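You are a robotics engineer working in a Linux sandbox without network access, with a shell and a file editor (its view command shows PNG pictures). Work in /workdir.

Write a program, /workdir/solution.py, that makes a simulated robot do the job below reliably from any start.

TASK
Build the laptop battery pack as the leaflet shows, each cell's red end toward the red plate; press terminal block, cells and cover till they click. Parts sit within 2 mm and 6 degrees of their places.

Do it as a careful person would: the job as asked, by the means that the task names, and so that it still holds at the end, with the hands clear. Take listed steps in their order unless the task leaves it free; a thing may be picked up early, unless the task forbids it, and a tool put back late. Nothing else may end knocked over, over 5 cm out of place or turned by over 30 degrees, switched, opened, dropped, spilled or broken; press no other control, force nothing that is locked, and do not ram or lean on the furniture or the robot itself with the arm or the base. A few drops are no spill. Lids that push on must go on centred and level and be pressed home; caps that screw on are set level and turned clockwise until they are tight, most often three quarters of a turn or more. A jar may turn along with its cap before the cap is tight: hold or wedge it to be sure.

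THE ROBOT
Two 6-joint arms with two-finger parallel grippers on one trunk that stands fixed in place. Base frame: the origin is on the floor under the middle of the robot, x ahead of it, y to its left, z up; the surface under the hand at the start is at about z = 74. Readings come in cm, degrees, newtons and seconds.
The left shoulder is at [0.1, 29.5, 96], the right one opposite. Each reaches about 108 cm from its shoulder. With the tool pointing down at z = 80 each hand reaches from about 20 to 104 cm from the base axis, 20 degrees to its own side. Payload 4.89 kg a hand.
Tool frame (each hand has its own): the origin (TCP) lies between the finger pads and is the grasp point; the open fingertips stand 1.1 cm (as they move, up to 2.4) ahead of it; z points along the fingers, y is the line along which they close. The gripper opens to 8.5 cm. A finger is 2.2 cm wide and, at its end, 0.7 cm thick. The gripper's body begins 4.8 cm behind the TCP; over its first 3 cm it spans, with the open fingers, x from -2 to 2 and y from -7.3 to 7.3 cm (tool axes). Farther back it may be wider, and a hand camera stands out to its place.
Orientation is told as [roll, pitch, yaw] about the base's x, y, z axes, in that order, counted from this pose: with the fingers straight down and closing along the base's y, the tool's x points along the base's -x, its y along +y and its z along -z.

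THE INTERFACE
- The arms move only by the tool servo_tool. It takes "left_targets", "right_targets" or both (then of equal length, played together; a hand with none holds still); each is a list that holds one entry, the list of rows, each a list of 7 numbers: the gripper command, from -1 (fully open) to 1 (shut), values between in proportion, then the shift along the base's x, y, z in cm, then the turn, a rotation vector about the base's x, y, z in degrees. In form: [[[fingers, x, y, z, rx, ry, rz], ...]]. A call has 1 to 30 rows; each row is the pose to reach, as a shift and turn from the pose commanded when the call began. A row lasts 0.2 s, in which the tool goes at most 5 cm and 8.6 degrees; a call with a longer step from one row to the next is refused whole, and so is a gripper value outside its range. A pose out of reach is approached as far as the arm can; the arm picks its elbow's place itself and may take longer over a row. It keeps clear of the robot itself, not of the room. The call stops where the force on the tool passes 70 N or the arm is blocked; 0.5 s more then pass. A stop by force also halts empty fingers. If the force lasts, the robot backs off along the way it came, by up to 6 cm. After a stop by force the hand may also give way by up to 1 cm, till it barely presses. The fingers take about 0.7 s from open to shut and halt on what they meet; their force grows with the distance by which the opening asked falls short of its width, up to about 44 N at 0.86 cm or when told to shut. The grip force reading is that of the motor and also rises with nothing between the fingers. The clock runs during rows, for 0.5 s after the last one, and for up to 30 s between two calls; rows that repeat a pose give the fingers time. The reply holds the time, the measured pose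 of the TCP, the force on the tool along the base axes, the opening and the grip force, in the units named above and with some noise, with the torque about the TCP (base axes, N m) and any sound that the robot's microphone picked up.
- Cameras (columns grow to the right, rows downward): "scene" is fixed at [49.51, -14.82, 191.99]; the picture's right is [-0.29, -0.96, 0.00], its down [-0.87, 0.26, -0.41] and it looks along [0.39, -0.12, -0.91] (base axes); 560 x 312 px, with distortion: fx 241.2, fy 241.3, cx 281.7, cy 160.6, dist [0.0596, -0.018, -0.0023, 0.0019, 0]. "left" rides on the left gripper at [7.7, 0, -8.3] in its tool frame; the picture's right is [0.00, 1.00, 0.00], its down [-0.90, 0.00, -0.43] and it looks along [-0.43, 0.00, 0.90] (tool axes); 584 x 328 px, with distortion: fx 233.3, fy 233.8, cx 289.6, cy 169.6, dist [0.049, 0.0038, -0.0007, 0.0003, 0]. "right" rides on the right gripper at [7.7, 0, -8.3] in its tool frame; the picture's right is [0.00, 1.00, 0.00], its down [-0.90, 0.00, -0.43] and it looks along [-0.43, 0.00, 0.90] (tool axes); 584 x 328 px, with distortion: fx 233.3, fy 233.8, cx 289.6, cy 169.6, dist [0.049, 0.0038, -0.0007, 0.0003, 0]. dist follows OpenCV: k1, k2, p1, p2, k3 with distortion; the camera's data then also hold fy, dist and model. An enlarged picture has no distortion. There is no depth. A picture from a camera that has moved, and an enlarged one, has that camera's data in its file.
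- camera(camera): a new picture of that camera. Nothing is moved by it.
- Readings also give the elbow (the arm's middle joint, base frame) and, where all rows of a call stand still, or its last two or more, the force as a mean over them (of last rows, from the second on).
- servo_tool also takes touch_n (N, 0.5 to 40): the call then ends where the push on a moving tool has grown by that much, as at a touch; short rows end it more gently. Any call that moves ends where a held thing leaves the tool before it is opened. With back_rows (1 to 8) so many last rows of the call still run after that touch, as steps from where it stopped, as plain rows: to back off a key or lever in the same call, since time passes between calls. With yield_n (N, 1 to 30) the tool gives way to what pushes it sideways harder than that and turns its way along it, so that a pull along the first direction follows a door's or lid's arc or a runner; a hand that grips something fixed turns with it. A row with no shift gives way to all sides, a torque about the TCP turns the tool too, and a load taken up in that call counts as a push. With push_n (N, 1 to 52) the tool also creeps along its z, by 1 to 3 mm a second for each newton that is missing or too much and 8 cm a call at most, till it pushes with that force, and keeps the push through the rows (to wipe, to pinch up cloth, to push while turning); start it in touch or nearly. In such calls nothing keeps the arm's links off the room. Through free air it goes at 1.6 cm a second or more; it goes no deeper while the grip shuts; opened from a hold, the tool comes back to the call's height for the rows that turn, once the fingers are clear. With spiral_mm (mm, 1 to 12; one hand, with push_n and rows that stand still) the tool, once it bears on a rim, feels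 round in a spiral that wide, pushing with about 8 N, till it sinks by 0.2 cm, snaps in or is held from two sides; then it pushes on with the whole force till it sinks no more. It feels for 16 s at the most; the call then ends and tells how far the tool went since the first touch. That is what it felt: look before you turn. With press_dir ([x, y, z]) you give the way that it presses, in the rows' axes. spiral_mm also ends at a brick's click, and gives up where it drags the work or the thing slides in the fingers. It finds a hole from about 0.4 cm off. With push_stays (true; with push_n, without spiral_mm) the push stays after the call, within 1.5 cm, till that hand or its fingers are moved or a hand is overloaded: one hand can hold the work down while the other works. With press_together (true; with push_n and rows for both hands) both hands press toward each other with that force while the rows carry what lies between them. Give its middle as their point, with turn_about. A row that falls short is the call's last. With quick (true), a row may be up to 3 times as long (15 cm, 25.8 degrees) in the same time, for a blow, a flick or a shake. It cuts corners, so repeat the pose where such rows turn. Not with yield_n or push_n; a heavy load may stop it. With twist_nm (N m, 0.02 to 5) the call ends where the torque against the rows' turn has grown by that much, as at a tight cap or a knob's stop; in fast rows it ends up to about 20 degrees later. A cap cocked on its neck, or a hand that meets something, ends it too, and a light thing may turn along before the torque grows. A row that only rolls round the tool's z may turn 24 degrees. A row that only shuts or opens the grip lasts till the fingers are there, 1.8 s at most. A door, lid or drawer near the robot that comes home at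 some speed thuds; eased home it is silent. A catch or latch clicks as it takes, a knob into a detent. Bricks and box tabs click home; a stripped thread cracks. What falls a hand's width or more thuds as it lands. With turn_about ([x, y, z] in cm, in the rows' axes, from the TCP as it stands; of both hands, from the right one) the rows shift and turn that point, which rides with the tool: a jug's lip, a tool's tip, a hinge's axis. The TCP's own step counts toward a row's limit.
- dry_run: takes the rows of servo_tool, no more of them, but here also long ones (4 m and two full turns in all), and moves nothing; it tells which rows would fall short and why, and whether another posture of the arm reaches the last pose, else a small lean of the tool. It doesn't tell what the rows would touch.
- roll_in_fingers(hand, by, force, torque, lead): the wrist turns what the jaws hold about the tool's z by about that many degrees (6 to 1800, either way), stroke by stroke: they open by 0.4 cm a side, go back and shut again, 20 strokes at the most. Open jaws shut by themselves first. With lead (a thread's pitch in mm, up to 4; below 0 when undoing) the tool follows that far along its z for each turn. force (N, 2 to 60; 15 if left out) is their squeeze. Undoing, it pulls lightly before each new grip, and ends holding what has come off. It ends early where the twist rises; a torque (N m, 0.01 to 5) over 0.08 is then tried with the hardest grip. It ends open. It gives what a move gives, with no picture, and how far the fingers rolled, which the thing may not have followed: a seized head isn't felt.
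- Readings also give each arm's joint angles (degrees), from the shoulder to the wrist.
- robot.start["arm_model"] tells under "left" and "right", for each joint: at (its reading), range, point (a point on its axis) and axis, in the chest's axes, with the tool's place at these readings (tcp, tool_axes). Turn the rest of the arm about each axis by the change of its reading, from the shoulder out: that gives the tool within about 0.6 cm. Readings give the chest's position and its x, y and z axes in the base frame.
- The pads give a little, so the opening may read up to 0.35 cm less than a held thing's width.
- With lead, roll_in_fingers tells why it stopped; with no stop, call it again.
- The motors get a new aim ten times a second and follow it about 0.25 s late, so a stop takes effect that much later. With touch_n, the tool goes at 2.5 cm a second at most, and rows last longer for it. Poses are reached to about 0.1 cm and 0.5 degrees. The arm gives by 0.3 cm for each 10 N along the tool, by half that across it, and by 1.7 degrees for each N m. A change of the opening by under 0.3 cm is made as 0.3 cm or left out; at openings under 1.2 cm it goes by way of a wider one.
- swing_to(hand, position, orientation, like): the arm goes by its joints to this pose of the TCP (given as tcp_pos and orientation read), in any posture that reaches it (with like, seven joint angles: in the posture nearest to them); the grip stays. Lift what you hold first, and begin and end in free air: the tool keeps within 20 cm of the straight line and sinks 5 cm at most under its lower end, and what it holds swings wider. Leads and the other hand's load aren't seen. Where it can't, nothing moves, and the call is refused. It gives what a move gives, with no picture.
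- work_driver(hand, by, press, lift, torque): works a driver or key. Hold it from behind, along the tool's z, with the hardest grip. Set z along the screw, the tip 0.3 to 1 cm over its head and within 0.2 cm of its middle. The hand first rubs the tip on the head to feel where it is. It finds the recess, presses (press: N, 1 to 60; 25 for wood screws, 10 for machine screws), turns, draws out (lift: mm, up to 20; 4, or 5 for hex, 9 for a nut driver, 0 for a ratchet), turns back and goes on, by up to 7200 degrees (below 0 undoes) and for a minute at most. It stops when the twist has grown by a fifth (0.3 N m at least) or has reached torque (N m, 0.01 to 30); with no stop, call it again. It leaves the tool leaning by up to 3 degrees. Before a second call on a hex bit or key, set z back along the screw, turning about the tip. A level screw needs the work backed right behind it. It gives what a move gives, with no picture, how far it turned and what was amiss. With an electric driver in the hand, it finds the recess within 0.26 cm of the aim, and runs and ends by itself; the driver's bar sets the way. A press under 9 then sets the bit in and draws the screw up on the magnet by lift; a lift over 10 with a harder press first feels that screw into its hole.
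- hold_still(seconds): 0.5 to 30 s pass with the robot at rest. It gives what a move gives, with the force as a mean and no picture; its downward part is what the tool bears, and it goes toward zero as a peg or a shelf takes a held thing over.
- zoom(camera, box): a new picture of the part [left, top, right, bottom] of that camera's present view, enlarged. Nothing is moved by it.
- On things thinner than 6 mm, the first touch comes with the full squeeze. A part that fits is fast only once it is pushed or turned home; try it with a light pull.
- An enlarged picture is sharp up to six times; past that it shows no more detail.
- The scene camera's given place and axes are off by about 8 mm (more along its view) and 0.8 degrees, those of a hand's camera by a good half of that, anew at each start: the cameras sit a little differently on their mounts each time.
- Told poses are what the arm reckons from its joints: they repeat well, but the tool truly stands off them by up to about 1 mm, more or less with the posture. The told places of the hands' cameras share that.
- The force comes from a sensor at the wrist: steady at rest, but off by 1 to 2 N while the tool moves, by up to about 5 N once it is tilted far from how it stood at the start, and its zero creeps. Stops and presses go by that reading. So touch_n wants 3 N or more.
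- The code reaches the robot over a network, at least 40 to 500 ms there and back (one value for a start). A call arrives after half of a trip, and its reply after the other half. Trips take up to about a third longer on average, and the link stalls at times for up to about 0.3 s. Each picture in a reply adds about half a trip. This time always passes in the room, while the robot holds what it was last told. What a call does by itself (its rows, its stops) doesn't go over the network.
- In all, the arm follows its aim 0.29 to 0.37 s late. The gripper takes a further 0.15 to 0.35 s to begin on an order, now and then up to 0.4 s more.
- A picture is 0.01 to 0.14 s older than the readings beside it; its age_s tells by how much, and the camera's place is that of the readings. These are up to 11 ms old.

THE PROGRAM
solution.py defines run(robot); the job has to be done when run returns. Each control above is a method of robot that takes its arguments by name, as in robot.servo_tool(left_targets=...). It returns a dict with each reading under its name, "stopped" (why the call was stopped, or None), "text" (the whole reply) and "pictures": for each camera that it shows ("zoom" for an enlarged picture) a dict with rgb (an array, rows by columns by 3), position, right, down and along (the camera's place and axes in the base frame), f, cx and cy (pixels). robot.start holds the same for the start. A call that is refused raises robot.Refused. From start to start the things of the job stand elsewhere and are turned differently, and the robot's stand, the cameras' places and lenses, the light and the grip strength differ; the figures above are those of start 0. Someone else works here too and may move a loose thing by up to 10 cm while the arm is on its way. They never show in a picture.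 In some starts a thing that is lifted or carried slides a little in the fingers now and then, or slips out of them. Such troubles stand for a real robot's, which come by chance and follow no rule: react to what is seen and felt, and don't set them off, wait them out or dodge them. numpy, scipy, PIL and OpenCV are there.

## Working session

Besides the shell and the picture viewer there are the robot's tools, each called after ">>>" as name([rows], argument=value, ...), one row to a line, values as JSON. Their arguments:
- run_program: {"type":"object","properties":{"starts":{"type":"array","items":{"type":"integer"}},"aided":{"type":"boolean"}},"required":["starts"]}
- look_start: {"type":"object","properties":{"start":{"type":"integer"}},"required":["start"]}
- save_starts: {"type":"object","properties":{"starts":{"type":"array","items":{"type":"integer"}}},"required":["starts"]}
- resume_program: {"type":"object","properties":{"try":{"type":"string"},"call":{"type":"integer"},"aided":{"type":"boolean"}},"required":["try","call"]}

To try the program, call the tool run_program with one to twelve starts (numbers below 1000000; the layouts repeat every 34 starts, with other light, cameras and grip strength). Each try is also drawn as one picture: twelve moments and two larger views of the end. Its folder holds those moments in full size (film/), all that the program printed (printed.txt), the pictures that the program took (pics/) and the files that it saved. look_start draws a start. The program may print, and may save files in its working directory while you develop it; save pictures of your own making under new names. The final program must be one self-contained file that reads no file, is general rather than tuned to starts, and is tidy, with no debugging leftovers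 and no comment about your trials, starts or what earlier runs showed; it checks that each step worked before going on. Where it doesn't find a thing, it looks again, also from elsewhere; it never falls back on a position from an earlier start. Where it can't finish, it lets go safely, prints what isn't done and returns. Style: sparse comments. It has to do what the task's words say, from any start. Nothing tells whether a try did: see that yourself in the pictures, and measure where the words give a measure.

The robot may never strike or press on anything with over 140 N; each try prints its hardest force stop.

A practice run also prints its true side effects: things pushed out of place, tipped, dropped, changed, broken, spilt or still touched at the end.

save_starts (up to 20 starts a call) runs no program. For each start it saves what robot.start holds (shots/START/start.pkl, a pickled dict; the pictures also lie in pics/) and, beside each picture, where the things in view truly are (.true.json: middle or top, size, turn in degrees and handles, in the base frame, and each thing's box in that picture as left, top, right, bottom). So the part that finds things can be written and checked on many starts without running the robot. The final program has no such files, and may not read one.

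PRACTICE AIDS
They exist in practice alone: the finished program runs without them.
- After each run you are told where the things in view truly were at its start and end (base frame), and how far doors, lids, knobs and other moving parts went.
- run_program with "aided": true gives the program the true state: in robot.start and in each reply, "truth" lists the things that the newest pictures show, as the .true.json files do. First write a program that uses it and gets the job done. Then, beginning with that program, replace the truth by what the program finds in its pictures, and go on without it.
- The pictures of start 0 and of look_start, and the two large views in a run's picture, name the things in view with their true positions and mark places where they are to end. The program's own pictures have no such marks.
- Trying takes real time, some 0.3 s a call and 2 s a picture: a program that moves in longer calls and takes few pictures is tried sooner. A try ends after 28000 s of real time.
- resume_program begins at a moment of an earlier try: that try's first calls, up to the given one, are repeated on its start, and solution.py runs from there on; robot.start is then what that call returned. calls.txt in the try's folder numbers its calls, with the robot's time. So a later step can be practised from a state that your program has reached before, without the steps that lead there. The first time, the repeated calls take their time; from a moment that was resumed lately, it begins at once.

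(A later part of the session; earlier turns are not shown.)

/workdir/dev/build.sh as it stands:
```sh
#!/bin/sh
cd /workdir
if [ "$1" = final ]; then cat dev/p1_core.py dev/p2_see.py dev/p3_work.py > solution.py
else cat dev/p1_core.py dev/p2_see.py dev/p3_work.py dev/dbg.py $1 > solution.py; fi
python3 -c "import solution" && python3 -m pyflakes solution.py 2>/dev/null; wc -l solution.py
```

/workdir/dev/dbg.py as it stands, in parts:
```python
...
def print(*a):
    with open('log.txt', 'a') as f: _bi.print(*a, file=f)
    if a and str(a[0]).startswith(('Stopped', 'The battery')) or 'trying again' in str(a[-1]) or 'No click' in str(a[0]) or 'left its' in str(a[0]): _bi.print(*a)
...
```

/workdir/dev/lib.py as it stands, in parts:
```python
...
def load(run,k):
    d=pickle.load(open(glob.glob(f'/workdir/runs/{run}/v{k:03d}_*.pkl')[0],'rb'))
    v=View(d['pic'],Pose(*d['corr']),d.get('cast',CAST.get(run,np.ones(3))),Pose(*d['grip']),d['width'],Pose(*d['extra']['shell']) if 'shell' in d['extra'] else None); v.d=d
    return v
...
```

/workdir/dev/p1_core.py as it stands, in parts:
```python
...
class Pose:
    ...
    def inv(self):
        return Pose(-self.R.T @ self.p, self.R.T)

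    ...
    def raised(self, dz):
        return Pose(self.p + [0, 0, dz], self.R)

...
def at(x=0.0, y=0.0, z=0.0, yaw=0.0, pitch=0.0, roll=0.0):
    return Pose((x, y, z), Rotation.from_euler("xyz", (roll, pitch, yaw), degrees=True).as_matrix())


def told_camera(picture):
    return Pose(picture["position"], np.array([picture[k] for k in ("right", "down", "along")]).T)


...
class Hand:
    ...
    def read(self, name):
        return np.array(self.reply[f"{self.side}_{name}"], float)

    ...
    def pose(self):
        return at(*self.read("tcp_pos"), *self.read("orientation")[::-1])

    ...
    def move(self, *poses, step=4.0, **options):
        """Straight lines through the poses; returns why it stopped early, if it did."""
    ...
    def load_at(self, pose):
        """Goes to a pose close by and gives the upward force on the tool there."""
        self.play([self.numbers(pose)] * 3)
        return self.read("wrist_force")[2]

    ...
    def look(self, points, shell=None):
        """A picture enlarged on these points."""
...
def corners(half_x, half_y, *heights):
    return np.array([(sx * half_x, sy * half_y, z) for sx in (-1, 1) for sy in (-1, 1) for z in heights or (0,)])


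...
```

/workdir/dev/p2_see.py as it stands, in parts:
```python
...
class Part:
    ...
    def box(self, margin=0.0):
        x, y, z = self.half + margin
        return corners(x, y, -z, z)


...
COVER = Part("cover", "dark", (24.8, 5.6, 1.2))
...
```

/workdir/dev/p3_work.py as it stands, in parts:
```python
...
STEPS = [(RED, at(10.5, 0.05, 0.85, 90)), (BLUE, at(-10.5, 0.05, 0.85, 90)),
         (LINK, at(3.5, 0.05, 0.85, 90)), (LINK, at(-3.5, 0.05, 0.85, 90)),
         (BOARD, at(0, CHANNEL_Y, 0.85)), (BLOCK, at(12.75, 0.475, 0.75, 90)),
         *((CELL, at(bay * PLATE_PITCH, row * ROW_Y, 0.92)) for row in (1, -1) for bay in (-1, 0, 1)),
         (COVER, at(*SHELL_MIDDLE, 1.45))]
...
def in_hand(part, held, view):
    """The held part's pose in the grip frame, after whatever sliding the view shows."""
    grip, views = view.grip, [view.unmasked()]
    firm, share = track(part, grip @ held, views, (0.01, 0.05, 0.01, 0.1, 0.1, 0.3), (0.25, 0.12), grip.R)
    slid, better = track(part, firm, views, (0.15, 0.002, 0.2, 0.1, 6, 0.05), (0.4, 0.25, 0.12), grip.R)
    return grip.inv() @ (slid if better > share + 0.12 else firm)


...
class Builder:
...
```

>>> run_program(starts=[13,14,1,2,3,7,4,8], aided=true)

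```text
start 13: the program ran to its end; ended at 1296 s after 516 calls; force stops 0; side effects: none; picture: runs/025_start13/film.png
truly, at the start (base frame, cm): blue minus plate middle [72.0, -8.6, 75.4], turned -83.0 degrees; yellow link plate middle [72.8, -14.9, 75.4], turned -83.0 degrees; yellow link plate middle [71.6, -5.4, 75.4], turned -83.0 degrees; red plus plate middle [72.4, -11.7, 75.4], turned -83.0 degrees; protection board middle [71.2, -2.2, 75.3], turned 7.0 degrees; white terminal block middle [92.8, -37.8, 74.7], turned 106.0 degrees; lithium cell middle [62.7, -24.2, 74.9], turned -91.0 degrees; lithium cell middle [62.6, -36.1, 74.9], turned -98.0 degrees; lithium cell middle [67.2, -21.9, 74.9], turned 97.0 degrees; lithium cell middle [87.9, -44.8, 74.9], turned -115.0 degrees; lithium cell middle [69.9, -34.8, 75.4], turned -110.0 degrees; lithium cell middle [74.9, -56.4, 74.9], turned 155.0 degrees; battery pack cover middle [94.0, -20.1, 74.6], turned -76.0 degrees; laptop drive middle [32.0, -60.0, 90.3], turned -83.0 degrees; cell cradle middle [70.1, -36.3, 74.5], turned -93.0 degrees; slotted parts stand middle [72.0, -8.6, 74.5], turned -83.0 degrees
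truly, at the end (base frame, cm): blue minus plate middle [82.2, -11.5, 75.5], turned -90.0 degrees; yellow link plate middle [82.2, -25.6, 75.5], turned -90.0 degrees; yellow link plate middle [82.2, -18.5, 75.5], turned -90.0 degrees; red plus plate middle [82.2, -32.5, 75.5], turned -90.0 degrees; protection board middle [71.3, -3.1, 74.7], turned 7.0 degrees; white terminal block middle [92.8, -37.8, 74.7], turned 106.0 degrees; lithium cell middle [62.7, -24.2, 74.9], turned -91.0 degrees; lithium cell middle [62.6, -36.1, 74.9], turned -98.0 degrees; lithium cell middle [67.2, -21.9, 74.9], turned 97.0 degrees; lithium cell middle [87.9, -44.8, 74.9], turned -115.0 degrees; lithium cell middle [69.9, -34.8, 75.4], turned -110.0 degrees; lithium cell middle [74.9, -56.4, 74.9], turned 155.0 degrees; battery pack cover middle [94.0, -20.1, 74.6], turned -76.0 degrees; slotted parts stand middle [72.1, -7.9, 74.5], turned -83.0 degrees; battery pack shell middle [82.6, -23.0, 75.2], turned -90.0 degrees; cell cradle middle [70.1, -36.3, 74.5], turned -93.0 degrees
the minus plate slipped out of the fingers - trying again
the link plate slipped out of the fingers - trying again
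the protection board slipped out of the fingers - trying again
the protection board was not gripped - trying again
the protection board was not gripped - trying again
the protection board was not gripped - trying again
the protection board was not gripped - trying again
the protection board was not gripped - trying again
the protection board was not gripped - trying again
the protection board was not gripped - trying again
the protection board was not gripped - trying again
the protection board was not gripped - trying again
the protection board was not gripped - trying again
the protection board was not gripped - trying again
the protection board was not gripped - trying again
the protection board was not gripped - trying again
the protection board was not gripped - trying again
the protection board was not gripped - trying again
the protection board was not gripped - trying again
the protection board was not gripped - trying again
Stopped: the protection board could not be fitted. Not fitted: protection board, terminal block, cell, cell, cell, cell, cell, cell, cover

start 14: the program ran to its end; ended at 918 s after 518 calls; force stops 0; side effects: none; picture: runs/025_start14/film.png
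truly, at the start (base frame, cm): blue minus plate middle [62.8, -8.3, 75.4], turned -79.0 degrees; yellow link plate middle [64.1, -14.6, 75.4], turned -79.0 degrees; yellow link plate middle [62.2, -5.1, 75.4], turned -79.0 degrees; red plus plate middle [63.5, -11.4, 75.4], turned -79.0 degrees; protection board middle [61.6, -2.0, 75.3], turned 11.0 degrees; white terminal block middle [72.0, -53.4, 74.7], turned -160.0 degrees; lithium cell middle [75.5, -47.0, 74.9], turned 82.0 degrees; lithium cell middle [54.2, -11.0, 74.9], turned -96.0 degrees; lithium cell middle [65.5, -28.1, 74.9], turned -90.0 degrees; lithium cell middle [59.7, -29.5, 75.4], turned 93.0 degrees; lithium cell middle [51.8, -22.8, 74.9], turned -107.0 degrees; lithium cell middle [51.8, -35.0, 74.9], turned -98.0 degrees; battery pack cover middle [83.1, -22.6, 74.6], turned -86.0 degrees; cell cradle middle [61.2, -36.6, 74.5], turned -85.0 degrees; wireless card middle [38.0, -73.0, 90.1], turned -83.0 degrees; slotted parts stand middle [62.8, -8.3, 74.5], turned -79.0 degrees
truly, at the end (base frame, cm): blue minus plate middle [72.1, -11.5, 75.5], turned -90.0 degrees; yellow link plate middle [72.2, -25.5, 75.5], turned -90.0 degrees; yellow link plate middle [72.1, -18.6, 75.5], turned -90.0 degrees; red plus plate middle [72.2, -32.6, 75.5], turned -90.0 degrees; protection board middle [74.8, -22.0, 75.5], turned 90.0 degrees; lithium cell middle [71.0, -29.0, 75.6], turned -90.0 degrees; lithium cell middle [73.2, -29.0, 75.6], turned -90.0 degrees; lithium cell middle [71.0, -22.0, 75.6], turned -91.0 degrees; lithium cell middle [71.0, -15.0, 75.6], turned -90.0 degrees; lithium cell middle [73.2, -22.0, 75.6], turned -90.0 degrees; lithium cell middle [73.2, -15.0, 75.6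], turned -90.0 degrees; battery pack cover middle [72.6, -23.0, 76.5], turned -90.0 degrees; slotted parts stand middle [62.8, -8.3, 74.5], turned -79.0 degrees; battery pack shell middle [72.6, -23.0, 75.2], turned -90.0 degrees
the minus plate slipped out of the fingers - trying again
the link plate slipped out of the fingers - trying again
the terminal block slipped out of the fingers - trying again
the cell slipped out of the fingers - trying again
the cell slipped out of the fingers - trying again
the cell slipped out of the fingers - trying again
the cover does not lie at its depth - trying again
Stopped: the cover was not found. Not fitted: cover

start 1: the program ran to its end; ended at 752 s after 417 calls; force stops 0; side effects: none; picture: runs/025_start1/film.png
truly, at the start (base frame, cm): blue minus plate middle [57.9, -9.7, 75.4], turned -94.0 degrees; yellow link plate middle [57.4, -16.1, 75.4], turned -94.0 degrees; yellow link plate middle [58.1, -6.5, 75.4], turned -94.0 degrees; red plus plate middle [57.6, -12.9, 75.4], turned -94.0 degrees; protection board middle [58.3, -3.3, 75.3], turned -4.0 degrees; white terminal block middle [72.5, -1.7, 74.7], turned 58.0 degrees; lithium cell middle [60.4, -34.5, 75.4], turned -78.0 degrees; lithium cell middle [62.4, -57.7, 74.9], turned 155.0 degrees; lithium cell middle [70.3, -53.3, 74.9], turned -73.0 degrees; lithium cell middle [52.7, -30.6, 74.9], turned 101.0 degrees; lithium cell middle [50.1, -45.4, 74.9], turned -34.0 degrees; lithium cell middle [82.0, -43.8, 74.9], turned -89.0 degrees; battery pack cover middle [83.2, -19.6, 74.6], turned -97.0 degrees; wireless card middle [38.0, -73.0, 90.1], turned -83.0 degrees; wireless card middle [33.0, -73.0, 90.1], turned -90.0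 degrees; slotted parts stand middle [57.9, -9.7, 74.5], turned -94.0 degrees
truly, at the end (base frame, cm): blue minus plate middle [72.2, -11.5, 75.5], turned -90.0 degrees; yellow link plate middle [72.1, -18.5, 75.5], turned -90.0 degrees; yellow link plate middle [72.2, -25.5, 75.5], turned -90.0 degrees; red plus plate middle [72.1, -32.5, 75.5], turned -90.0 degrees; protection board middle [74.7, -22.0, 75.5], turned -90.0 degrees; white terminal block middle [72.6, -34.7, 75.4], turned -90.0 degrees; lithium cell middle [73.2, -29.0, 75.6], turned -90.0 degrees; lithium cell middle [71.0, -22.0, 75.6], turned -90.0 degrees; lithium cell middle [73.2, -22.0, 75.6], turned -90.0 degrees; lithium cell middle [71.0, -29.0, 75.6], turned -90.0 degrees; battery pack cover middle [72.6, -23.0, 76.1], turned -90.0 degrees; battery pack shell middle [72.6, -23.0, 75.2], turned -90.0 degrees; cell cradle middle [60.0, -36.0, 74.5], turned -90.0 degrees; battery leaflet middle [101.6, -28.8, 87.3], turned -98.0 degrees; slotted parts stand middle [57.9, -9.7, 74.5], turned -94.0 degrees
the link plate slipped out of the fingers - trying again
the terminal block slipped out of the fingers - trying again
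the cell slipped out of the fingers - trying again
The battery pack is built.

start 2: the program ran to its end; ended at 1056 s after 578 calls; force stops 0; side effects: none; picture: runs/025_start2/film.png
truly, at the start (base frame, cm): blue minus plate middle [67.3, -13.4, 75.4], turned -74.0 degrees; yellow link plate middle [69.1, -19.5, 75.4], turned -74.0 degrees; yellow link plate middle [66.4, -10.3, 75.4], turned -74.0 degrees; red plus plate middle [68.2, -16.4, 75.4], turned -74.0 degrees; protection board middle [65.5, -7.2, 75.3], turned 16.0 degrees; white terminal block middle [62.3, 0.2, 74.7], turned -137.0 degrees; lithium cell middle [58.7, -23.0, 74.9], turned -97.0 degrees; lithium cell middle [81.4, -41.8, 74.9], turned -85.0 degrees; lithium cell middle [77.9, -44.3, 74.9], turned 61.0 degrees; lithium cell middle [68.7, -53.8, 74.9], turned 170.0 degrees; lithium cell middle [65.0, -46.0, 75.5], turned -25.0 degrees; lithium cell middle [59.0, -34.6, 74.9], turned -95.0 degrees; battery pack cover middle [91.4, -37.4, 74.6], turned 90.0 degrees; wireless card middle [43.0, -73.0, 90.1], turned -83.0 degrees; wireless card middle [38.0, -73.0, 90.1], turned -90.0 degrees; laptop drive middle [27.0, -60.0, 90.3], turned -83.0 degrees
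truly, at the end (base frame, cm): blue minus plate middle [77.2, -11.6, 75.5], turned -90.0 degrees; yellow link plate middle [77.2, -25.6, 75.5], turned -90.0 degrees; yellow link plate middle [77.1, -18.6, 75.5], turned -90.0 degrees; red plus plate middle [77.1, -32.6, 75.5], turned -90.0 degrees; protection board middle [79.8, -22.0, 75.5], turned 90.0 degrees; white terminal block middle [77.6, -34.8, 75.4], turned -90.0 degrees; lithium cell middle [78.2, -15.1, 75.6], turned -90.0 degrees; lithium cell middle [76.0, -29.1, 75.6], turned -90.0 degrees; lithium cell middle [76.0, -22.1, 75.6], turned -90.0 degrees; lithium cell middle [76.0, -15.1, 75.6], turned -90.0 degrees; lithium cell middle [78.2, -29.1, 75.6], turned -90.0 degrees; lithium cell middle [78.2, -22.1, 75.6], turned -90.0 degrees; battery pack cover middle [77.6, -23.1, 76.1], turned -90.0 degrees; battery pack shell middle [77.6, -23.1, 75.2], turned -90.0 degrees; slotted parts stand middle [67.3, -13.4, 74.5], turned -73.0 degrees; cell cradle middle [66.9, -37.2, 74.5], turned -93.0 degrees
the plus plate slipped out of the fingers - trying again
the link plate slipped out of the fingers - trying again
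the terminal block slipped out of the fingers - trying again
the terminal block slipped out of the fingers - trying again
the terminal block slipped out of the fingers - trying again
the cell slipped out of the fingers - trying again
the cell slipped out of the fingers - trying again
the cover slipped out of the fingers - trying again
The battery pack is built.

start 3: the program ran to its end; ended at 1125 s after 589 calls; force stops 0; side effects: none; picture: runs/025_start3/film.png
truly, at the start (base frame, cm): blue minus plate middle [73.8, -13.9, 75.4], turned -99.0 degrees; yellow link plate middle [72.8, -20.3, 75.4], turned -99.0 degrees; yellow link plate middle [74.3, -10.8, 75.4], turned -99.0 degrees; red plus plate middle [73.3, -17.1, 75.4], turned -99.0 degrees; protection board middle [74.8, -7.6, 75.3], turned -9.0 degrees; white terminal block middle [63.0, -32.4, 74.7], turned -69.0 degrees; lithium cell middle [86.0, -55.4, 74.9], turned -129.0 degrees; lithium cell middle [87.5, -46.2, 74.9], turned 94.0 degrees; lithium cell middle [81.7, -47.4, 74.9], turned -81.0 degrees; lithium cell middle [62.6, -47.4, 74.9], turned 92.0 degrees; lithium cell middle [74.2, -35.7, 75.4], turned -164.0 degrees; lithium cell middle [65.5, -26.6, 74.9], turned -27.0 degrees; battery pack cover middle [94.5, -41.3, 74.6], turned 90.0 degrees; laptop drive middle [32.0, -65.0, 90.3], turned -83.0 degrees; wireless card middle [43.0, -78.0, 90.1], turned -90.0 degrees; wireless card middle [48.0, -78.0, 90.1], turned -83.0 degrees
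truly, at the end (base frame, cm): blue minus plate middle [82.1, -16.6, 75.5], turned -90.0 degrees; yellow link plate middle [82.2, -30.6, 75.5], turned -90.0 degrees; yellow link plate middle [82.2, -23.6, 75.5], turned -90.0 degrees; red plus plate middle [82.2, -37.6, 75.5], turned -90.0 degrees; protection board middle [84.8, -27.1, 75.5], turned -90.0 degrees; white terminal block middle [82.6, -39.8, 75.4], turned -90.0 degrees; lithium cell middle [81.0, -34.1, 75.6], turned -90.0 degrees; lithium cell middle [81.0, -20.1, 75.6], turned -90.0 degrees; lithium cell middle [83.2, -34.1, 75.6], turned -90.0 degrees; lithium cell middle [83.2, -27.1, 75.6], turned -90.0 degrees; battery pack cover middle [82.7, -28.0, 76.5], turned -90.0 degrees; battery pack shell middle [82.6, -28.1, 75.2], turned -90.0 degrees; battery leaflet middle [111.3, -33.9, 87.3], turned -91.0 degrees; slotted parts stand middle [73.8, -13.9, 74.5], turned -99.0 degrees; cell cradle middle [70.0, -41.0, 74.5], turned -90.0 degrees
the link plate slipped out of the fingers - trying again
the protection board slipped out of the fingers - trying again
the terminal block slipped out of the fingers - trying again
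the cell slipped out of the fingers - trying again
the cell slipped out of the fingers - trying again
the cover slipped out of the fingers - trying again
the cover does not lie at its depth - trying again
Stopped: the cover was not found. Not fitted: cover

start 7: the program ran to its end; ended at 916 s after 491 calls; force stops 0; side effects: none; picture: runs/025_start7/film.png
truly, at the start (base frame, cm): blue minus plate middle [69.9, -11.2, 75.4], turned -92.0 degrees; yellow link plate middle [69.6, -17.6, 75.4], turned -92.0 degrees; yellow link plate middle [70.0, -8.0, 75.4], turned -92.0 degrees; red plus plate middle [69.8, -14.4, 75.4], turned -92.0 degrees; protection board middle [70.1, -4.8, 75.3], turned -2.0 degrees; white terminal block middle [56.2, -34.5, 74.7], turned 117.0 degrees; lithium cell middle [63.1, -45.7, 75.4], turned 81.0 degrees; lithium cell middle [68.9, -38.8, 75.3], turned -4.0 degrees; lithium cell middle [59.6, -14.0, 74.9], turned 146.0 degrees; lithium cell middle [61.6, -22.3, 74.9], turned -175.0 degrees; lithium cell middle [84.4, -46.4, 74.9], turned 106.0 degrees; lithium cell middle [75.5, -47.3, 74.9], turned -145.0 degrees; battery pack cover middle [87.1, -18.5, 74.6], turned 92.0 degrees; wireless card middle [43.0, -73.0, 90.1], turned -83.0 degrees; laptop drive middle [27.0, -60.0, 90.3], turned -83.0 degrees; cell cradle middle [64.5, -36.6, 74.5], turned -95.0 degrees
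truly, at the end (base frame, cm): blue minus plate middle [77.1, -11.5, 75.5], turned -90.0 degrees; yellow link plate middle [77.2, -25.5, 75.5], turned -89.0 degrees; yellow link plate middle [77.1, -18.5, 75.5], turned -90.0 degrees; red plus plate middle [77.1, -32.5, 75.5], turned -90.0 degrees; protection board middle [79.7, -22.0, 75.5], turned -90.0 degrees; white terminal block middle [77.6, -34.7, 75.4], turned -90.0 degrees; lithium cell middle [78.2, -29.0, 75.6], turned -90.0 degrees; lithium cell middle [76.0, -15.0, 75.6], turned -90.0 degrees; lithium cell middle [78.2, -15.0, 75.6], turned -90.0 degrees; lithium cell middle [78.2, -22.0, 75.6], turned -90.0 degrees; lithium cell middle [76.0, -29.0, 75.6], turned -90.0 degrees; lithium cell middle [76.0, -22.0, 75.6], turned -90.0 degrees; battery pack cover middle [77.6, -23.0, 76.1], turned -90.0 degrees; battery pack shell middle [77.6, -23.0, 75.2], turned -90.0 degrees; slotted parts stand middle [69.9, -11.2, 74.5], turned -92.0 degrees; battery leaflet middle [106.2, -25.1, 87.3], turned -86.0 degrees
the plus plate slipped out of the fingers - trying again
the link plate slipped out of the fingers - trying again
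the protection board slipped out of the fingers - trying again
the terminal block slipped out of the fingers - trying again
the cell slipped out of the fingers - trying again
the cover slipped out of the fingers - trying again
The battery pack is built.

start 4: the program ran to its end; ended at 812 s after 457 calls; force stops 0; side effects: none; picture: runs/025_start4/film.png
truly, at the start (base frame, cm): blue minus plate middle [74.6, -6.0, 75.4], turned -89.0 degrees; yellow link plate middle [74.7, -12.4, 75.4], turned -89.0 degrees; yellow link plate middle [74.5, -2.8, 75.4], turned -89.0 degrees; red plus plate middle [74.6, -9.2, 75.4], turned -89.0 degrees; protection board middle [74.5, 0.4, 75.3], turned 1.0 degrees; white terminal block middle [80.7, -44.6, 74.7], turned -148.0 degrees; lithium cell middle [69.7, -37.6, 75.4], turned -83.0 degrees; lithium cell middle [64.3, -29.0, 75.2], turned 46.0 degrees; lithium cell middle [66.0, -8.4, 74.9], turned 117.0 degrees; lithium cell middle [76.4, -53.8, 74.9], turned -28.0 degrees; lithium cell middle [67.0, -54.2, 74.9], turned -168.0 degrees; lithium cell middle [88.7, -47.1, 74.9], turned -77.0 degrees; battery pack cover middle [93.1, -12.5, 74.6], turned -98.0 degrees; slotted parts stand middle [74.6, -6.0, 74.5], turned -89.0 degrees; cell cradle middle [70.0, -36.0, 74.5], turned -90.0 degrees; wireless card middle [48.0, -73.0, 90.1], turned -83.0 degrees
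truly, at the end (base frame, cm): blue minus plate middle [82.1, -11.5, 75.5], turned -90.0 degrees; yellow link plate middle [82.2, -25.5, 75.5], turned -90.0 degrees; yellow link plate middle [82.2, -18.5, 75.5], turned -90.0 degrees; red plus plate middle [82.1, -32.5, 75.5], turned -89.0 degrees; protection board middle [84.7, -22.0, 75.5], turned -90.0 degrees; lithium cell middle [83.2, -29.0, 75.6], turned -90.0 degrees; lithium cell middle [83.2, -22.0, 75.6], turned -90.0 degrees; lithium cell middle [83.2, -15.0, 75.6], turned -90.0 degrees; lithium cell middle [81.0, -29.0, 75.6], turned -90.0 degrees; battery pack cover middle [82.6, -23.0, 76.1], turned -90.0 degrees; battery pack shell middle [82.6, -23.0, 75.2], turned -90.0 degrees; cell cradle middle [70.0, -36.0, 74.5], turned -90.0 degrees; slotted parts stand middle [74.6, -6.0, 74.5], turned -89.0 degrees; battery leaflet middle [112.1, -34.1, 87.3], turned -97.0 degrees
the protection board slipped out of the fingers - trying again
the protection board slipped out of the fingers - trying again
the cell slipped out of the fingers - trying again
the cell slipped out of the fingers - trying again
the cell slipped out of the fingers - trying again
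the cell slipped out of the fingers - trying again
The battery pack is built.

start 8: the program ran to its end; ended at 804 s after 401 calls; force stops 0; side effects: none; picture: runs/025_start8/film.png
truly, at the start (base frame, cm): blue minus plate middle [58.1, -9.3, 75.4], turned -90.0 degrees; yellow link plate middle [58.2, -15.7, 75.4], turned -90.0 degrees; yellow link plate middle [58.1, -6.1, 75.4], turned -90.0 degrees; red plus plate middle [58.2, -12.5, 75.4], turned -90.0 degrees; protection board middle [58.1, -2.9, 75.3], turned 0.0 degrees; white terminal block middle [73.7, -28.0, 74.7], turned 44.0 degrees; lithium cell middle [55.2, -24.1, 75.4], turned -1.0 degrees; lithium cell middle [48.3, -34.7, 75.2], turned -17.0 degrees; lithium cell middle [56.7, -53.5, 74.9], turned -146.0 degrees; lithium cell middle [48.0, -17.1, 74.9], turned 125.0 degrees; lithium cell middle [71.9, -39.7, 74.9], turned -177.0 degrees; lithium cell middle [54.8, -41.1, 75.4], turned -1.0 degrees; battery pack cover middle [81.6, -18.7, 74.6], turned -92.0 degrees; cell cradle middle [55.0, -32.5, 74.5], turned -91.0 degrees; battery pack shell middle [67.5, -23.0, 75.2], turned -90.0 degrees; slotted parts stand middle [58.1, -9.3, 74.5], turned -90.0 degrees
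truly, at the end (base frame, cm): blue minus plate middle [67.1, -11.5, 75.5], turned -91.0 degrees; yellow link plate middle [67.2, -25.5, 75.5], turned -90.0 degrees; yellow link plate middle [67.1, -18.4, 75.5], turned -90.0 degrees; red plus plate middle [67.2, -32.5, 75.5], turned -90.0 degrees; protection board middle [69.7, -21.9, 75.5], turned 90.0 degrees; white terminal block middle [67.6, -34.7, 75.4], turned -90.0 degrees; lithium cell middle [66.0, -14.9, 75.6], turned -90.0 degrees; lithium cell middle [68.2, -14.9, 75.6], turned -90.0 degrees; lithium cell middle [66.0, -28.9, 75.6], turned -90.0 degrees; battery pack cover middle [67.6, -22.9, 76.1], turned -90.0 degrees; battery pack shell middle [67.6, -22.9, 75.2], turned -90.0 degrees; cell cradle middle [55.0, -32.5, 74.5], turned -91.0 degrees; slotted parts stand middle [58.1, -9.3, 74.5], turned -90.0 degrees; battery leaflet middle [98.0, -26.7, 87.3], turned -94.0 degrees
the cell slipped out of the fingers - trying again
the cell slipped out of the fingers - trying again
the cell slipped out of the fingers - trying again
The battery pack is built.
```

```bash
cd /workdir; for s in 14 3 1 4; do echo == $s; grep -A38 "===== 12" runs/025_start$s/log.txt | grep -v painted | cut -c1-190 | head -$([ $s = 14 -o $s = 3 ] && echo 26 || echo 16); done
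```

```text
== 14
[725 v103] ===== 12 cover
[728 v104]  rec1 (0.59 10.96 0.00 | 0.4 0.4 4.0) 0.78 true-est [-0.04  0.09 -0.14] yaw 0.1 tilt 0
[731 v105]  rec2 (0.62 11.00 -0.06 | 0.3 0.3 3.9) 0.82 true-est [-0.07  0.06 -0.07] yaw 0.1 tilt 0
[734 v106]  rec3 (0.61 10.98 -0.03 | 0.4 0.4 4.0) 0.86 true-est [-0.05  0.07 -0.1 ] yaw 0.1 tilt 0
[734 v106]  hold (-0.00 0.00 1.61 | 0.0 0.0 0.0) open 7.00 fit yaw -86
[742 v106]  taken 5.61
[744 v107]  inhand (0.01 -0.05 0.01 | 0.0 -0.1 0.1) true-est [ 0.03  0.   -0.05] yaw 0.0 tilt 1
[747 v107]  lower True (0.02 -0.03 0.49 | -0.1 -0.1 0.0) [ 0.  -0.2  0.3]
      press 25 z 3.39 [-4.9  0.7 23.7] [-0.05  0.07  0.1 ]
      press 10 z 4.71 [-2.8 -0.1 11.5] [-0.12  0.04  0.04]
      press 26 z 4.67 [-6.8 -0.7 25.8] [-0.19  0.15  0.06]
[764 v107]  pressed 0.23
the cover does not lie at its depth - trying again
[771 v108]  rec1 (1.01 0.48 1.83 | -1.2 -1.1 0.2) 0.77 true-est [-0.06  0.07 -0.06] yaw -0.2 tilt 2
[774 v109]  rec2 (1.00 0.51 1.81 | -1.5 -0.9 0.1) 0.75 true-est [-0.05  0.04 -0.04] yaw -0.1 tilt 2
[786 v113] survey cove:0.80,0.50 cell: plus: minu: link: prot: term:
[792 v114]  rec1 (1.14 0.28 2.23 | -1.6 -2.7 -0.3) 0.65 true-est [-0.2   0.29 -0.44] yaw 0.3 tilt 2
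[795 v115]  rec2 (1.02 0.52 1.79 | -1.6 -0.8 0.0) 0.73 true-est [-0.06  0.03 -0.02] yaw -0.0 tilt 2
[800 v116]  rec1 (-12.74 -6.34 0.97 | -22.2 4.5 65.8) -0.82 true-est [11.8  -9.61 -2.06] yaw -65.8 tilt 2
[810 v120] survey cove:0.75,0.51 cell: plus: minu: link: prot: term:
[814 v121]  rec1 (7.60 -5.93 -0.61 | 3.0 3.1 94.5) -0.84 true-est [6.85 6.24 2.42] yaw -94.5 tilt 2
[816 v122]  rec1 (-7.36 -6.74 1.87 | 7.6 -1.4 101.0) -0.72 true-est [ 5.55 -9.51  1.03] yaw -101.0 tilt 2
[818 v123]  rec1 (11.34 -7.99 2.94 | 27.0 -14.3 101.3) -0.76 true-est [ 9.79  5.9  -7.17] yaw -101.2 tilt 2
[820 v124]  rec1 (15.69 -7.37 3.55 | 4.4 11.7 119.1) -0.78 true-est [14.16  9.07  0.41] yaw -119.1 tilt 2
[844 v136] survey cove:0.67,0.48 cell: plus: minu: link: prot: term:
[848 v137]  rec1 (5.25 -7.85 2.42 | -24.0 7.1 92.1) -0.85 true-est [8.57 3.47 1.99] yaw -92.1 tilt 2
== 3
[869 v108] ===== 12 cover
[873 v109]  rec1 (14.23 12.42 -0.05 | 0.1 0.0 -179.8) 0.85 true-est [ 0.04 -0.1  -0.06] yaw -0.1 tilt 0
[882 v110]  rec2 (14.25 12.42 -0.05 | 0.1 -0.2 -179.7) 0.94 true-est [ 0.05 -0.1  -0.06] yaw -0.2 tilt 0
[882 v110]  hold (0.00 0.00 1.61 | 0.0 0.0 180.0) open 7.00 fit yaw -90
[891 v110]  taken 5.59
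[897 v110]  ! FORCED DROP at (1.01 0.48 4.99 | 0.1 -0.1 133.1)
the cover slipped out of the fingers - trying again
[910 v114] survey cove:0.73,0.53 cell: plus: minu: link: prot: term:
[915 v115]  rec1 (0.90 0.44 2.52 | -0.8 -0.1 -71.4) 0.86 true-est [-0.07  0.03 -0.12] yaw 0.4 tilt 0
[918 v116]  rec2 (0.94 0.44 2.45 | -0.5 -0.2 -71.5) 0.89 true-est [-0.08 -0.01 -0.05] yaw 0.5 tilt 0
[921 v117]  rec3 (0.95 0.44 2.45 | -0.2 -0.4 -71.5) 0.90 true-est [-0.09 -0.02 -0.06] yaw 0.5 tilt 0
[921 v117]  hold (0.00 0.00 1.61 | 0.0 0.0 180.0) open 7.00 fit yaw 19
[930 v117]  taken 5.59
[933 v118]  inhand (-0.02 -0.02 0.01 | 0.0 0.0 -0.0) true-est [-0.07  0.1  -0.02] yaw 0.4 tilt 0
[937 v118]  lower True (-0.01 -0.05 0.55 | -0.0 0.5 0.1) [0.1 0.9 0.9]
      press 25 z 3.30 [-5.6  0.4 23.9] [-0.37  0.38  0.01]
      press 10 z 4.72 [-2.4  0.2  8.9] [-0.11  0.    0.  ]
      press 26 z 4.66 [-7.5  0.3 25.9] [-0.26  0.13  0.  ]
[954 v118]  pressed 0.22
the cover does not lie at its depth - trying again
[957 v119]  rec1 (1.17 -0.27 3.28 | -9.1 0.1 1.1) 0.75 true-est [-0.25  1.21 -1.32] yaw -1.1 tilt 2
[960 v120]  rec2 (0.98 0.59 1.79 | -1.7 -1.0 0.3) 0.74 true-est [-0.07  0.12  0.  ] yaw -0.3 tilt 2
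[974 v124] survey cove:0.75,0.49 cell: plus: minu: link: prot: term:
[980 v125]  rec1 (0.99 0.61 1.80 | -1.3 -1.0 0.4) 0.79 true-est [-0.08  0.11 -0.  ] yaw -0.3 tilt 2
[983 v126]  rec2 (0.98 0.59 1.82 | -1.6 -1.1 0.4) 0.79 true-est [-0.08  0.12 -0.03] yaw -0.3 tilt 2
[989 v127]  rec1 (-13.84 -6.37 3.44 | -0.3 4.4 50.4) -0.80 true-est [14.94 -6.83 -0.55] yaw -50.3 tilt 2
== 1
[697 v87] ===== 12 cover
[701 v88]  rec1 (-2.31 11.11 -0.00 | 0.5 0.5 -6.6) 0.89 true-est [-0.12  0.09 -0.22] yaw -0.4 tilt 0
[704 v89]  rec2 (-2.31 11.13 0.01 | 0.8 0.3 -6.5) 0.82 true-est [-0.13  0.07 -0.23] yaw -0.5 tilt 0
[704 v89]  hold (-0.00 0.00 1.61 | 0.0 0.0 180.0) open 7.00 fit yaw 83
[712 v89]  taken 5.62
[714 v90]  inhand (-0.01 -0.03 0.00 | -0.0 0.0 0.3) true-est [-0.09  0.08 -0.13] yaw 0.0 tilt 1
[718 v90]  lower True (0.02 -0.01 0.39 | -0.3 0.6 -0.2) [-1.3 -0.1  1.7]
      ! [720]  ['heard: snap']
      press 25 z 3.08 [-2.8 -0.9 14.3] [ 0.28 -0.22  0.1 ]
      press 26 z 4.32 [-7.7 -1.5 25.9] [-0.03  0.14  0.  ]
[732 v90]  pressed -0.12
      press 26 z 4.32 [-8.3 -2.8 25.6] [-0.04  0.04 -0.01]
[739 v90]  pressed -0.12
      press 26 z 4.33 [-8.1 -0.8 26. ] [0.05 0.1  0.  ]
[747 v90]  pressed -0.11
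[749 v91]  sits True (-0.01 -0.01 0.05 | -0.2 0.2 0.1) 0.82 true-est [-0.02  0.14 -0.17] yaw 0.0 tilt 0
== 4
[759 v109] ===== 12 cover
[762 v110]  rec1 (-9.55 10.99 0.02 | -0.1 -0.1 -7.8) 0.94 true-est [ 0.   -0.02 -0.12] yaw -0.2 tilt 0
[765 v111]  rec2 (-9.55 11.02 -0.02 | 0.1 0.2 -7.7) 0.95 true-est [ 0.01 -0.05 -0.09] yaw -0.3 tilt 0
[765 v111]  hold (2.11 0.00 1.61 | 0.0 0.0 180.0) open 7.00 fit yaw 82
[772 v111]  taken 5.59
[775 v112]  inhand (-0.02 0.07 0.01 | 0.0 -0.0 -0.2) true-est [-0.02 -0.04 -0.1 ] yaw 0.1 tilt 0
[778 v112]  lower True (0.05 -0.03 0.18 | -0.1 0.1 -0.1) [-0.3 -0.3  1.9]
      ! [780]  ['heard: snap']
      press 25 z 3.11 [-7.1 -1.7 25.7] [-0.04  0.37  0.02]
      press 26 z 4.35 [-7.9 -2.  25.8] [0.07 0.16 0.  ]
[792 v112]  pressed -0.09
      press 26 z 4.34 [-7.5 -2.7 26.3] [-0.01  0.21 -0.01]
[799 v112]  pressed -0.10
      press 26 z 4.36 [-8.3 -0.5 25.5] [0.   0.15 0.01]
[807 v112]  pressed -0.08
[809 v113]  sits True (-0.02 0.03 0.03 | -0.2 -0.1 -0.0) 0.83 true-est [-0.06 -0.01 -0.06] yaw -0.0 tilt 0
```

```bash
cd /workdir; for d in runs/01[6-9]_start* runs/02*_start*; do awk -v d=${d#runs/} '/===== .* cover/{c=1} c&&/inhand/{ih=$0} c&&/ lower /{lo=$0; getline a; if (a ~ /snap/) {sn="SNAP"; getline a} else sn="-"; sub(/.*inhand/,"",ih); sub(/.*lower/,"",lo); sub(/ *press/,"",a); print d, ih, "|", lo, sn, a}' $d/log.txt; done | sed 's/  */ /g; s/true-est/te/' | cut -c1-200
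```

```text
018_start10 (0.00 0.04 0.01 | -0.0 0.0 0.1) te [-0. -0.05 -0.05] yaw -0.2 tilt 0 | True (0.01 0.09 0.37 | 0.3 -0.5 -0.1) [ 0.2 -0.5 1.4] SNAP 25 z 2.89 [-6.8 -1.6 24.4] [0.16 0.2 0.09]
018_start16 (-0.00 0.01 -0.00 | -0.0 -0.0 0.0) te [ 0. 0. -0.07] yaw -0.4 tilt 6 | True (0.12 0.02 0.32 | 2.2 0.4 -0.7) [-0.3 1.3 1.1] SNAP 25 z 3.05 [-10.4 -1.5 23.1] [0.01 0.4 0.18]
018_start19 (0.01 -0.00 0.02 | -0.0 -0.1 -0.0) te [-0.15 -0.05 -0.1 ] yaw 0.1 tilt 0 | True (0.04 0.04 0.15 | 0.2 0.1 0.0) [0.5 0. 0.7] SNAP 25 z 3.02 [-6.7 -0.9 24.2] [-0.09 0.38 0.01]
018_start4 (0.01 0.06 -0.02 | -0.0 -0.1 0.0) te [-0.05 -0.1 -0.05] yaw -0.0 tilt 0 | True (0.05 -0.07 0.14 | 0.1 0.0 -0.1) [0.4 0.2 0.6] SNAP 25 z 3.22 [-4.8 -4.4 23.6] [0.02 0.36 0.03]
018_start6 (-0.01 0.07 -0.01 | 0.0 0.0 0.0) te [-0.08 -0.02 -0.1 ] yaw 0.3 tilt 1 | True (0.01 0.01 0.40 | 0.1 -0.6 -0.0) [-0.2 0.8 2.5] SNAP 25 z 3.06 [-3.4 -3.7 17.6] [-0.08 0.1 0.05]
018_start8 (-0.01 -0.01 0.01 | 0.0 0.0 -0.3) te [ 0.02 0.05 -0.04] yaw 0.3 tilt 0 | True (-0.03 -0.05 0.16 | -0.2 -0.1 0.2) [-0.6 0. 0.4] SNAP 25 z 3.17 [-7.8 -1.7 26. ] [-0.22 0.06 -0.03]
020_start0 (-0.01 -0.05 0.01 | 0.0 -0.0 -0.0) te [-0.1 -0.04 -0.2 ] yaw -0.2 tilt 1 | True (0.04 -0.00 0.19 | -0.2 0.1 -0.0) [-0.7 -0.6 0.3] SNAP 25 z 3.11 [-7.9 -2.5 25.2] [ 0.04 0.09 -0.12]
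020_start11 (-0.01 0.03 -0.31 | -0.0 1.0 0.3) te [-0.06 -0.02 -0.08] yaw -0.2 tilt 0 | True (0.04 -0.06 0.20 | 0.1 -0.8 0.3) [ 0.3 -1.2 1.6] SNAP 25 z 3.42 [-6.1 -2.2 24.9] [0.2 0.41 0.08]
020_start17 (0.02 -0.01 -0.00 | -0.0 0.1 -0.0) te [-0.03 0.01 -0.01] yaw 0.0 tilt 0 | True (0.02 -0.02 0.16 | -0.2 -0.2 0.1) [-1. 0.1 0.7] SNAP 25 z 3.12 [-8.7 0.3 25.2] [-0.04 -0.04 -0.02]
020_start5 (0.01 -0.03 -0.47 | -0.0 -1.1 0.1) te [-0.08 -0.05 0.08] yaw -0.2 tilt 0 | True (-0.01 0.01 0.19 | 0.0 0.3 0.0) [ 0.4 -0.1 -0.5] SNAP 25 z 3.44 [-8.2 1.8 23.9] [-0.27 0.36 0.1 ]
023_start10 (0.01 0.01 0.01 | -0.0 -0.0 -0.1) te [ 0.07 -0.04 -0.16] yaw -0.2 tilt 1 | True (0.03 0.05 0.46 | 0.2 0.5 -0.1) [ 0.1 -0.8 -1.1] SNAP 25 z 3.02 [-8.6 0.7 23.1] [ 0.12 0.28 -0.02]
023_start12 (0.01 -0.02 0.00 | -0.0 -0.0 0.2) te [ 0.09 0.01 -0.06] yaw -0.3 tilt 0 | True (-0.03 0.01 0.10 | -0.0 0.1 0.1) [ 0.3 -0.2 0.9] SNAP 25 z 3.06 [-5. -1.3 23.4] [-0.09 0.31 -0.02]
023_start15 (0.00 0.03 0.01 | 0.0 -0.0 0.0) te [ 0.14 -0.12 -0.08] yaw 0.5 tilt 0 | True (-0.05 0.01 0.12 | 0.2 0.4 -0.1) [0.7 0.3 2.4] SNAP 25 z 3.10 [-5.9 -1.1 24.7] [-0.03 0.35 -0.01]
023_start18 (0.01 -0.01 0.01 | 0.0 -0.1 0.1) te [ 0.08 0.06 -0.1 ] yaw -0.4 tilt 0 | True (-0.01 0.03 0.15 | 0.0 0.1 -0.1) [-0.1 -0.1 1.4] SNAP 25 z 3.09 [-5.8 -0.3 24.7] [-0.04 0.26 0.08]
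023_start9 (-0.02 0.00 -0.01 | 0.0 0.1 -0.0) te [-0.05 0.05 0.02] yaw -0.4 tilt 0 | True (-0.04 0.02 0.48 | 0.3 -0.2 -0.3) [0.1 0.5 1.3] SNAP 25 z 3.05 [-2.7 -3.8 15.9] [-0.15 0.17 0.07]
025_start1 (-0.01 -0.03 0.00 | -0.0 0.0 0.3) te [-0.09 0.08 -0.13] yaw 0.0 tilt 1 | True (0.02 -0.01 0.39 | -0.3 0.6 -0.2) [-1.3 -0.1 1.7] SNAP 25 z 3.08 [-2.8 -0.9 14.3] [ 0.28 -0.22 0.1 ]
025_start14 (0.01 -0.05 0.01 | 0.0 -0.1 0.1) te [ 0.03 0. -0.05] yaw 0.0 tilt 1 | True (0.02 -0.03 0.49 | -0.1 -0.1 0.0) [ 0. -0.2 0.3] - 25 z 3.39 [-4.9 0.7 23.7] [-0.05 0.07 0.1 ]
025_start2 (0.01 -0.04 0.01 | 0.0 -0.0 -0.1) te [0.03 0.07 0.01] yaw -0.0 tilt 0 | True (-0.01 0.02 0.19 | 0.1 0.1 -0.1) [ 1.2 1.7 -1.6] SNAP 25 z 2.99 [-5.8 2.7 25.4] [ 0.08 0.42 -0.05]
025_start3 (-0.02 -0.02 0.01 | 0.0 0.0 -0.0) te [-0.07 0.1 -0.02] yaw 0.4 tilt 0 | True (-0.01 -0.05 0.55 | -0.0 0.5 0.1) [0.1 0.9 0.9] - 25 z 3.30 [-5.6 0.4 23.9] [-0.37 0.38 0.01]
025_start4 (-0.02 0.07 0.01 | 0.0 -0.0 -0.2) te [-0.02 -0.04 -0.1 ] yaw 0.1 tilt 0 | True (0.05 -0.03 0.18 | -0.1 0.1 -0.1) [-0.3 -0.3 1.9] SNAP 25 z 3.11 [-7.1 -1.7 25.7] [-0.04 0.37 0.02]
025_start7 (0.00 0.06 -0.00 | 0.0 0.1 0.0) te [-0.02 -0.09 -0.01] yaw -0.2 tilt 1 | True (0.29 -0.00 0.09 | 0.4 0.9 -0.0) [-0.4 -0.4 0.9] SNAP 25 z 3.04 [-6. -0.8 24.6] [-0.11 0.36 0.05]
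025_start8 (-0.02 -0.02 0.01 | -0.0 -0.0 -0.4) te [ 0.01 0.12 -0.04] yaw 0.3 tilt 0 | True (0.02 -0.06 0.14 | -0.3 0.1 -0.1) [-0.5 0.7 0.8] SNAP 25 z 3.07 [-6.6 -2.1 23.6] [-0.09 0.19 -0.08]awk: fatal: cannot open file `runs/016_start4/log.txt' for reading: No such file or directory
awk: fatal: cannot open file `runs/017_start4/log.txt' for reading: No such file or directory
awk: fatal: cannot open file `runs/019_start6/log.txt' for reading: No such file or directory
```

```bash
cd /workdir; awk '$2>741 && $2<752' runs/025_start14/calls.txt; awk '$2>930 && $2<940' runs/025_start3/calls.txt; cat dev/x_probe.py | head -30; for d in runs/018_start* runs/02*_start*; do [ -f $d/log.txt ] && awk -v d=${d#runs/} '/===== .* cover/{c=1} c&&/ hold /{h=$0} c&&/ lower /{lo=$0; sub(/.*\| /,"",h); sub(/\).*/,"",h); sub(/.*lower/,"",lo); print d, h, lo}' $d/log.txt; done | awk '$8>0.3' | cut -c1-100
```

```text
393 741.6 s servo_tool
394 744.0 s servo_tool
395 744.0 s zoom
396 745.5 s servo_tool
397 747.4 s servo_tool
398 749.5 s servo_tool
462 930.1 s servo_tool
463 933.4 s servo_tool
464 933.7 s zoom
465 935.4 s servo_tool
466 937.4 s servo_tool
467 939.7 s servo_tool


def _build(self):
    hand = self.hand
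    self.helper.move(PARKED)
    hand.move(at(*hand.aim[:2], 112))
    self.shell = calibrate(hand)
    part, seat = STEPS[5]
    seat = at(12.75, 0.475, 0.75, 90)
    pose, hold = self.find(part, seat)
    held = self.take(part, pose, hold)
    hover = self.carry(part, held, self.shell @ seat, into_shell=True)
    dy = None
    for dx in (0, 0.07, -0.07, 0.14, -0.14, 0.21, -0.21, 0.28, -0.28):
        view = hand.look(np.r_[hand.pose @ held @ part.box(0.6), self.shell @ seat @ corners(3, 3)])
        held, self.shell = in_hand(part, held, view), follow_marks(view, self.shell)
        grip = self.shell @ seat @ held.inv()
        for shift in (0, -0.05, 0.05, -0.11, 0.11):
            g = Pose(grip.p + self.shell.R @ (dx, shift, 0), grip.R)
            self.go(g.raised(1.4), step=1.5)
            if self.feel_in(g, 0.8, 0.6):
                break
        f0, t0, out = hand.read("wrist_force"), hand.read("ft_torque"), []
        for h in np.arange(0.5, -0.11, -0.1):
            hand.load_at(g.raised(h))
            f = self.shell.R.T @ (hand.read("wrist_force") - f0)
            out.append('%.2f:%.1f/%.1f' % (hand.pose.p[2] - g.p[2], f[2], f[0]))
            if f[2] > 3.5:
                break
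        print('PROBE dx %.2f real %.2f' % (dx, (self.shell.R.T @ (hand.pose.p - grip.p))[0]), ' '.join(out))
018_start10 0.0 0.0 0.0  True (0.01 0.09 0.37 | 0.3 -0.5 -0.1) [ 0.2 -0.5  1.4]
018_start16 6.0 0.0 -0.0  True (0.12 0.02 0.32 | 2.2 0.4 -0.7) [-0.3  1.3  1.1]
018_start6 0.0 0.0 0.0  True (0.01 0.01 0.40 | 0.1 -0.6 -0.0) [-0.2  0.8  2.5]
023_start10 0.0 0.0 0.0  True (0.03 0.05 0.46 | 0.2 0.5 -0.1) [ 0.1 -0.8 -1.1]
023_start9 0.0 0.0 0.0  True (-0.04 0.02 0.48 | 0.3 -0.2 -0.3) [0.1 0.5 1.3]
025_start1 0.0 0.0 180.0  True (0.02 -0.01 0.39 | -0.3 0.6 -0.2) [-1.3 -0.1  1.7]
025_start14 0.0 0.0 0.0  True (0.02 -0.03 0.49 | -0.1 -0.1 0.0) [ 0.  -0.2  0.3]
025_start3 0.0 0.0 180.0  True (-0.01 -0.05 0.55 | -0.0 0.5 0.1) [0.1 0.9 0.9]
```

```bash
cd /workdir/dev; cat > x_cover.py <<'EOF'


def run(robot):
    import glob
    s, k = (14, 107) if robot.start['time'] < 800 else (3, 118)
    first = _pk.load(open(f'/workdir/shots/{s}/start.pkl', 'rb'))
    now = dict(robot.start); robot.start.update({**first, **{a: b for a, b in now.items() if a != 'pictures'}})
    b = Builder(robot); hand = b.hand
    hand.mount = at(*first['right_tcp_pos'], *first['right_orientation'][::-1]).inv() @ told_camera(first['pictures']['right'])
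    d = _pk.load(open(glob.glob(f'/workdir/runs/025_start{s}/v{k}_*.pkl')[0], 'rb'))
    b.shell, hand.correction, hand.cast = Pose(*d['extra']['shell']), Pose(*d['corr']), d['cast']
    hand.fingers = 1.0; hand.empty_below = 3
    held, seat = Pose(*d['extra']['held']), STEPS[-1][1]
    view = hand.look(np.r_[hand.pose @ held @ COVER.box(0.6), b.shell @ seat @ corners(3, 3)])
    held = in_hand(COVER, held, view)
    def probe(dx, dy, yaw):
        goal = b.shell @ seat @ at(dx, dy, 0, yaw)
        g = goal @ held.inv()
        hand.move(g.raised(1.1), step=1.0); hand.load_at(g.raised(0.95))
        f0, t0, out = hand.read("wrist_force"), hand.read("ft_torque"), ''
        real = (b.shell @ seat).inv() @ hand.pose @ held
        for h in (0.72, 0.62, 0.52, 0.42, 0.3):
            hand.load_at(g.raised(h))
            f, t = b.shell.R.T @ (hand.read("wrist_force") - f0), b.shell.R.T @ (hand.read("ft_torque") - t0)
            if f[2] > 1.6 or abs(t[1]) > 0.12: break
        print('P %5.2f %5.2f %5.2f real %5.2f %5.2f %5.2f h %.2f' % (dx, dy, yaw, *real.p[:2], real.yaw, hand.pose.p[2] - g.p[2]), np.round(f, 1), np.round(t, 2))
        hand.move(g.raised(1.1), step=1.0)
        return h + 0.01 * f[2] + 0.1 * abs(t[1])
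    res = {(dy, yaw): probe(0, dy, yaw) for yaw in (0, -0.35, 0.35) for dy in (0, -0.07, 0.07, -0.14, 0.14)}
    dy, yaw = min(res, key=res.get)
    for dx in (0.05, -0.05, 0.1, -0.1, 0.16, -0.16, 0.24, -0.24): probe(dx, dy, yaw)
    hand.look(np.r_[hand.pose @ held @ COVER.box(0.6), b.shell @ seat @ corners(3, 3)])
EOF
./build.sh dev/x_cover.py
```

```text
1660 solution.py
```

>>> resume_program(try="025_start14", call=395, aided=true)

```text
start 14: the program ran to its end; ended at 913 s after 132 calls; force stops 0; side effects: bp lid is still touched; picture: runs/026_start14/film.png
truly, at the start (base frame, cm): blue minus plate middle [62.8, -8.3, 75.4], turned -79.0 degrees; yellow link plate middle [64.1, -14.6, 75.4], turned -79.0 degrees; yellow link plate middle [62.2, -5.1, 75.4], turned -79.0 degrees; red plus plate middle [63.5, -11.4, 75.4], turned -79.0 degrees; protection board middle [61.6, -2.0, 75.3], turned 11.0 degrees; white terminal block middle [72.0, -53.4, 74.7], turned -160.0 degrees; lithium cell middle [75.5, -47.0, 74.9], turned 82.0 degrees; lithium cell middle [54.2, -11.0, 74.9], turned -96.0 degrees; lithium cell middle [65.5, -28.1, 74.9], turned -90.0 degrees; lithium cell middle [59.7, -29.5, 75.4], turned 93.0 degrees; lithium cell middle [51.8, -22.8, 74.9], turned -107.0 degrees; lithium cell middle [51.8, -35.0, 74.9], turned -98.0 degrees; battery pack cover middle [83.1, -22.6, 74.6], turned -86.0 degrees; cell cradle middle [61.2, -36.6, 74.5], turned -85.0 degrees; wireless card middle [38.0, -73.0, 90.1], turned -83.0 degrees; slotted parts stand middle [62.8, -8.3, 74.5], turned -79.0 degrees
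truly, at the end (base frame, cm): blue minus plate middle [72.2, -11.5, 75.5], turned -90.0 degrees; yellow link plate middle [72.2, -25.5, 75.5], turned -90.0 degrees; yellow link plate middle [72.2, -18.5, 75.5], turned -90.0 degrees; red plus plate middle [72.1, -32.5, 75.5], turned -89.0 degrees; protection board middle [74.7, -22.0, 75.5], turned 90.0 degrees; lithium cell middle [71.0, -29.0, 75.6], turned -90.0 degrees; lithium cell middle [73.1, -29.0, 75.6], turned -90.0 degrees; lithium cell middle [71.0, -22.0, 75.6], turned -91.0 degrees; lithium cell middle [71.0, -15.0, 75.6], turned -90.0 degrees; lithium cell middle [73.1, -22.0, 75.6], turned -90.0 degrees; lithium cell middle [73.1, -15.0, 75.6], turned -90.0 degrees; battery pack cover middle [72.5, -22.9, 77.2], turned -90.0 degrees; battery pack shell middle [72.5, -23.0, 75.2], turned -90.0 degrees; slotted parts stand middle [62.8, -8.3, 74.5], turned -79.0 degrees; cell cradle middle [61.2, -36.6, 74.5], turned -85.0 degrees; battery leaflet middle [101.7, -36.1, 87.3], turned -79.0 degrees
```

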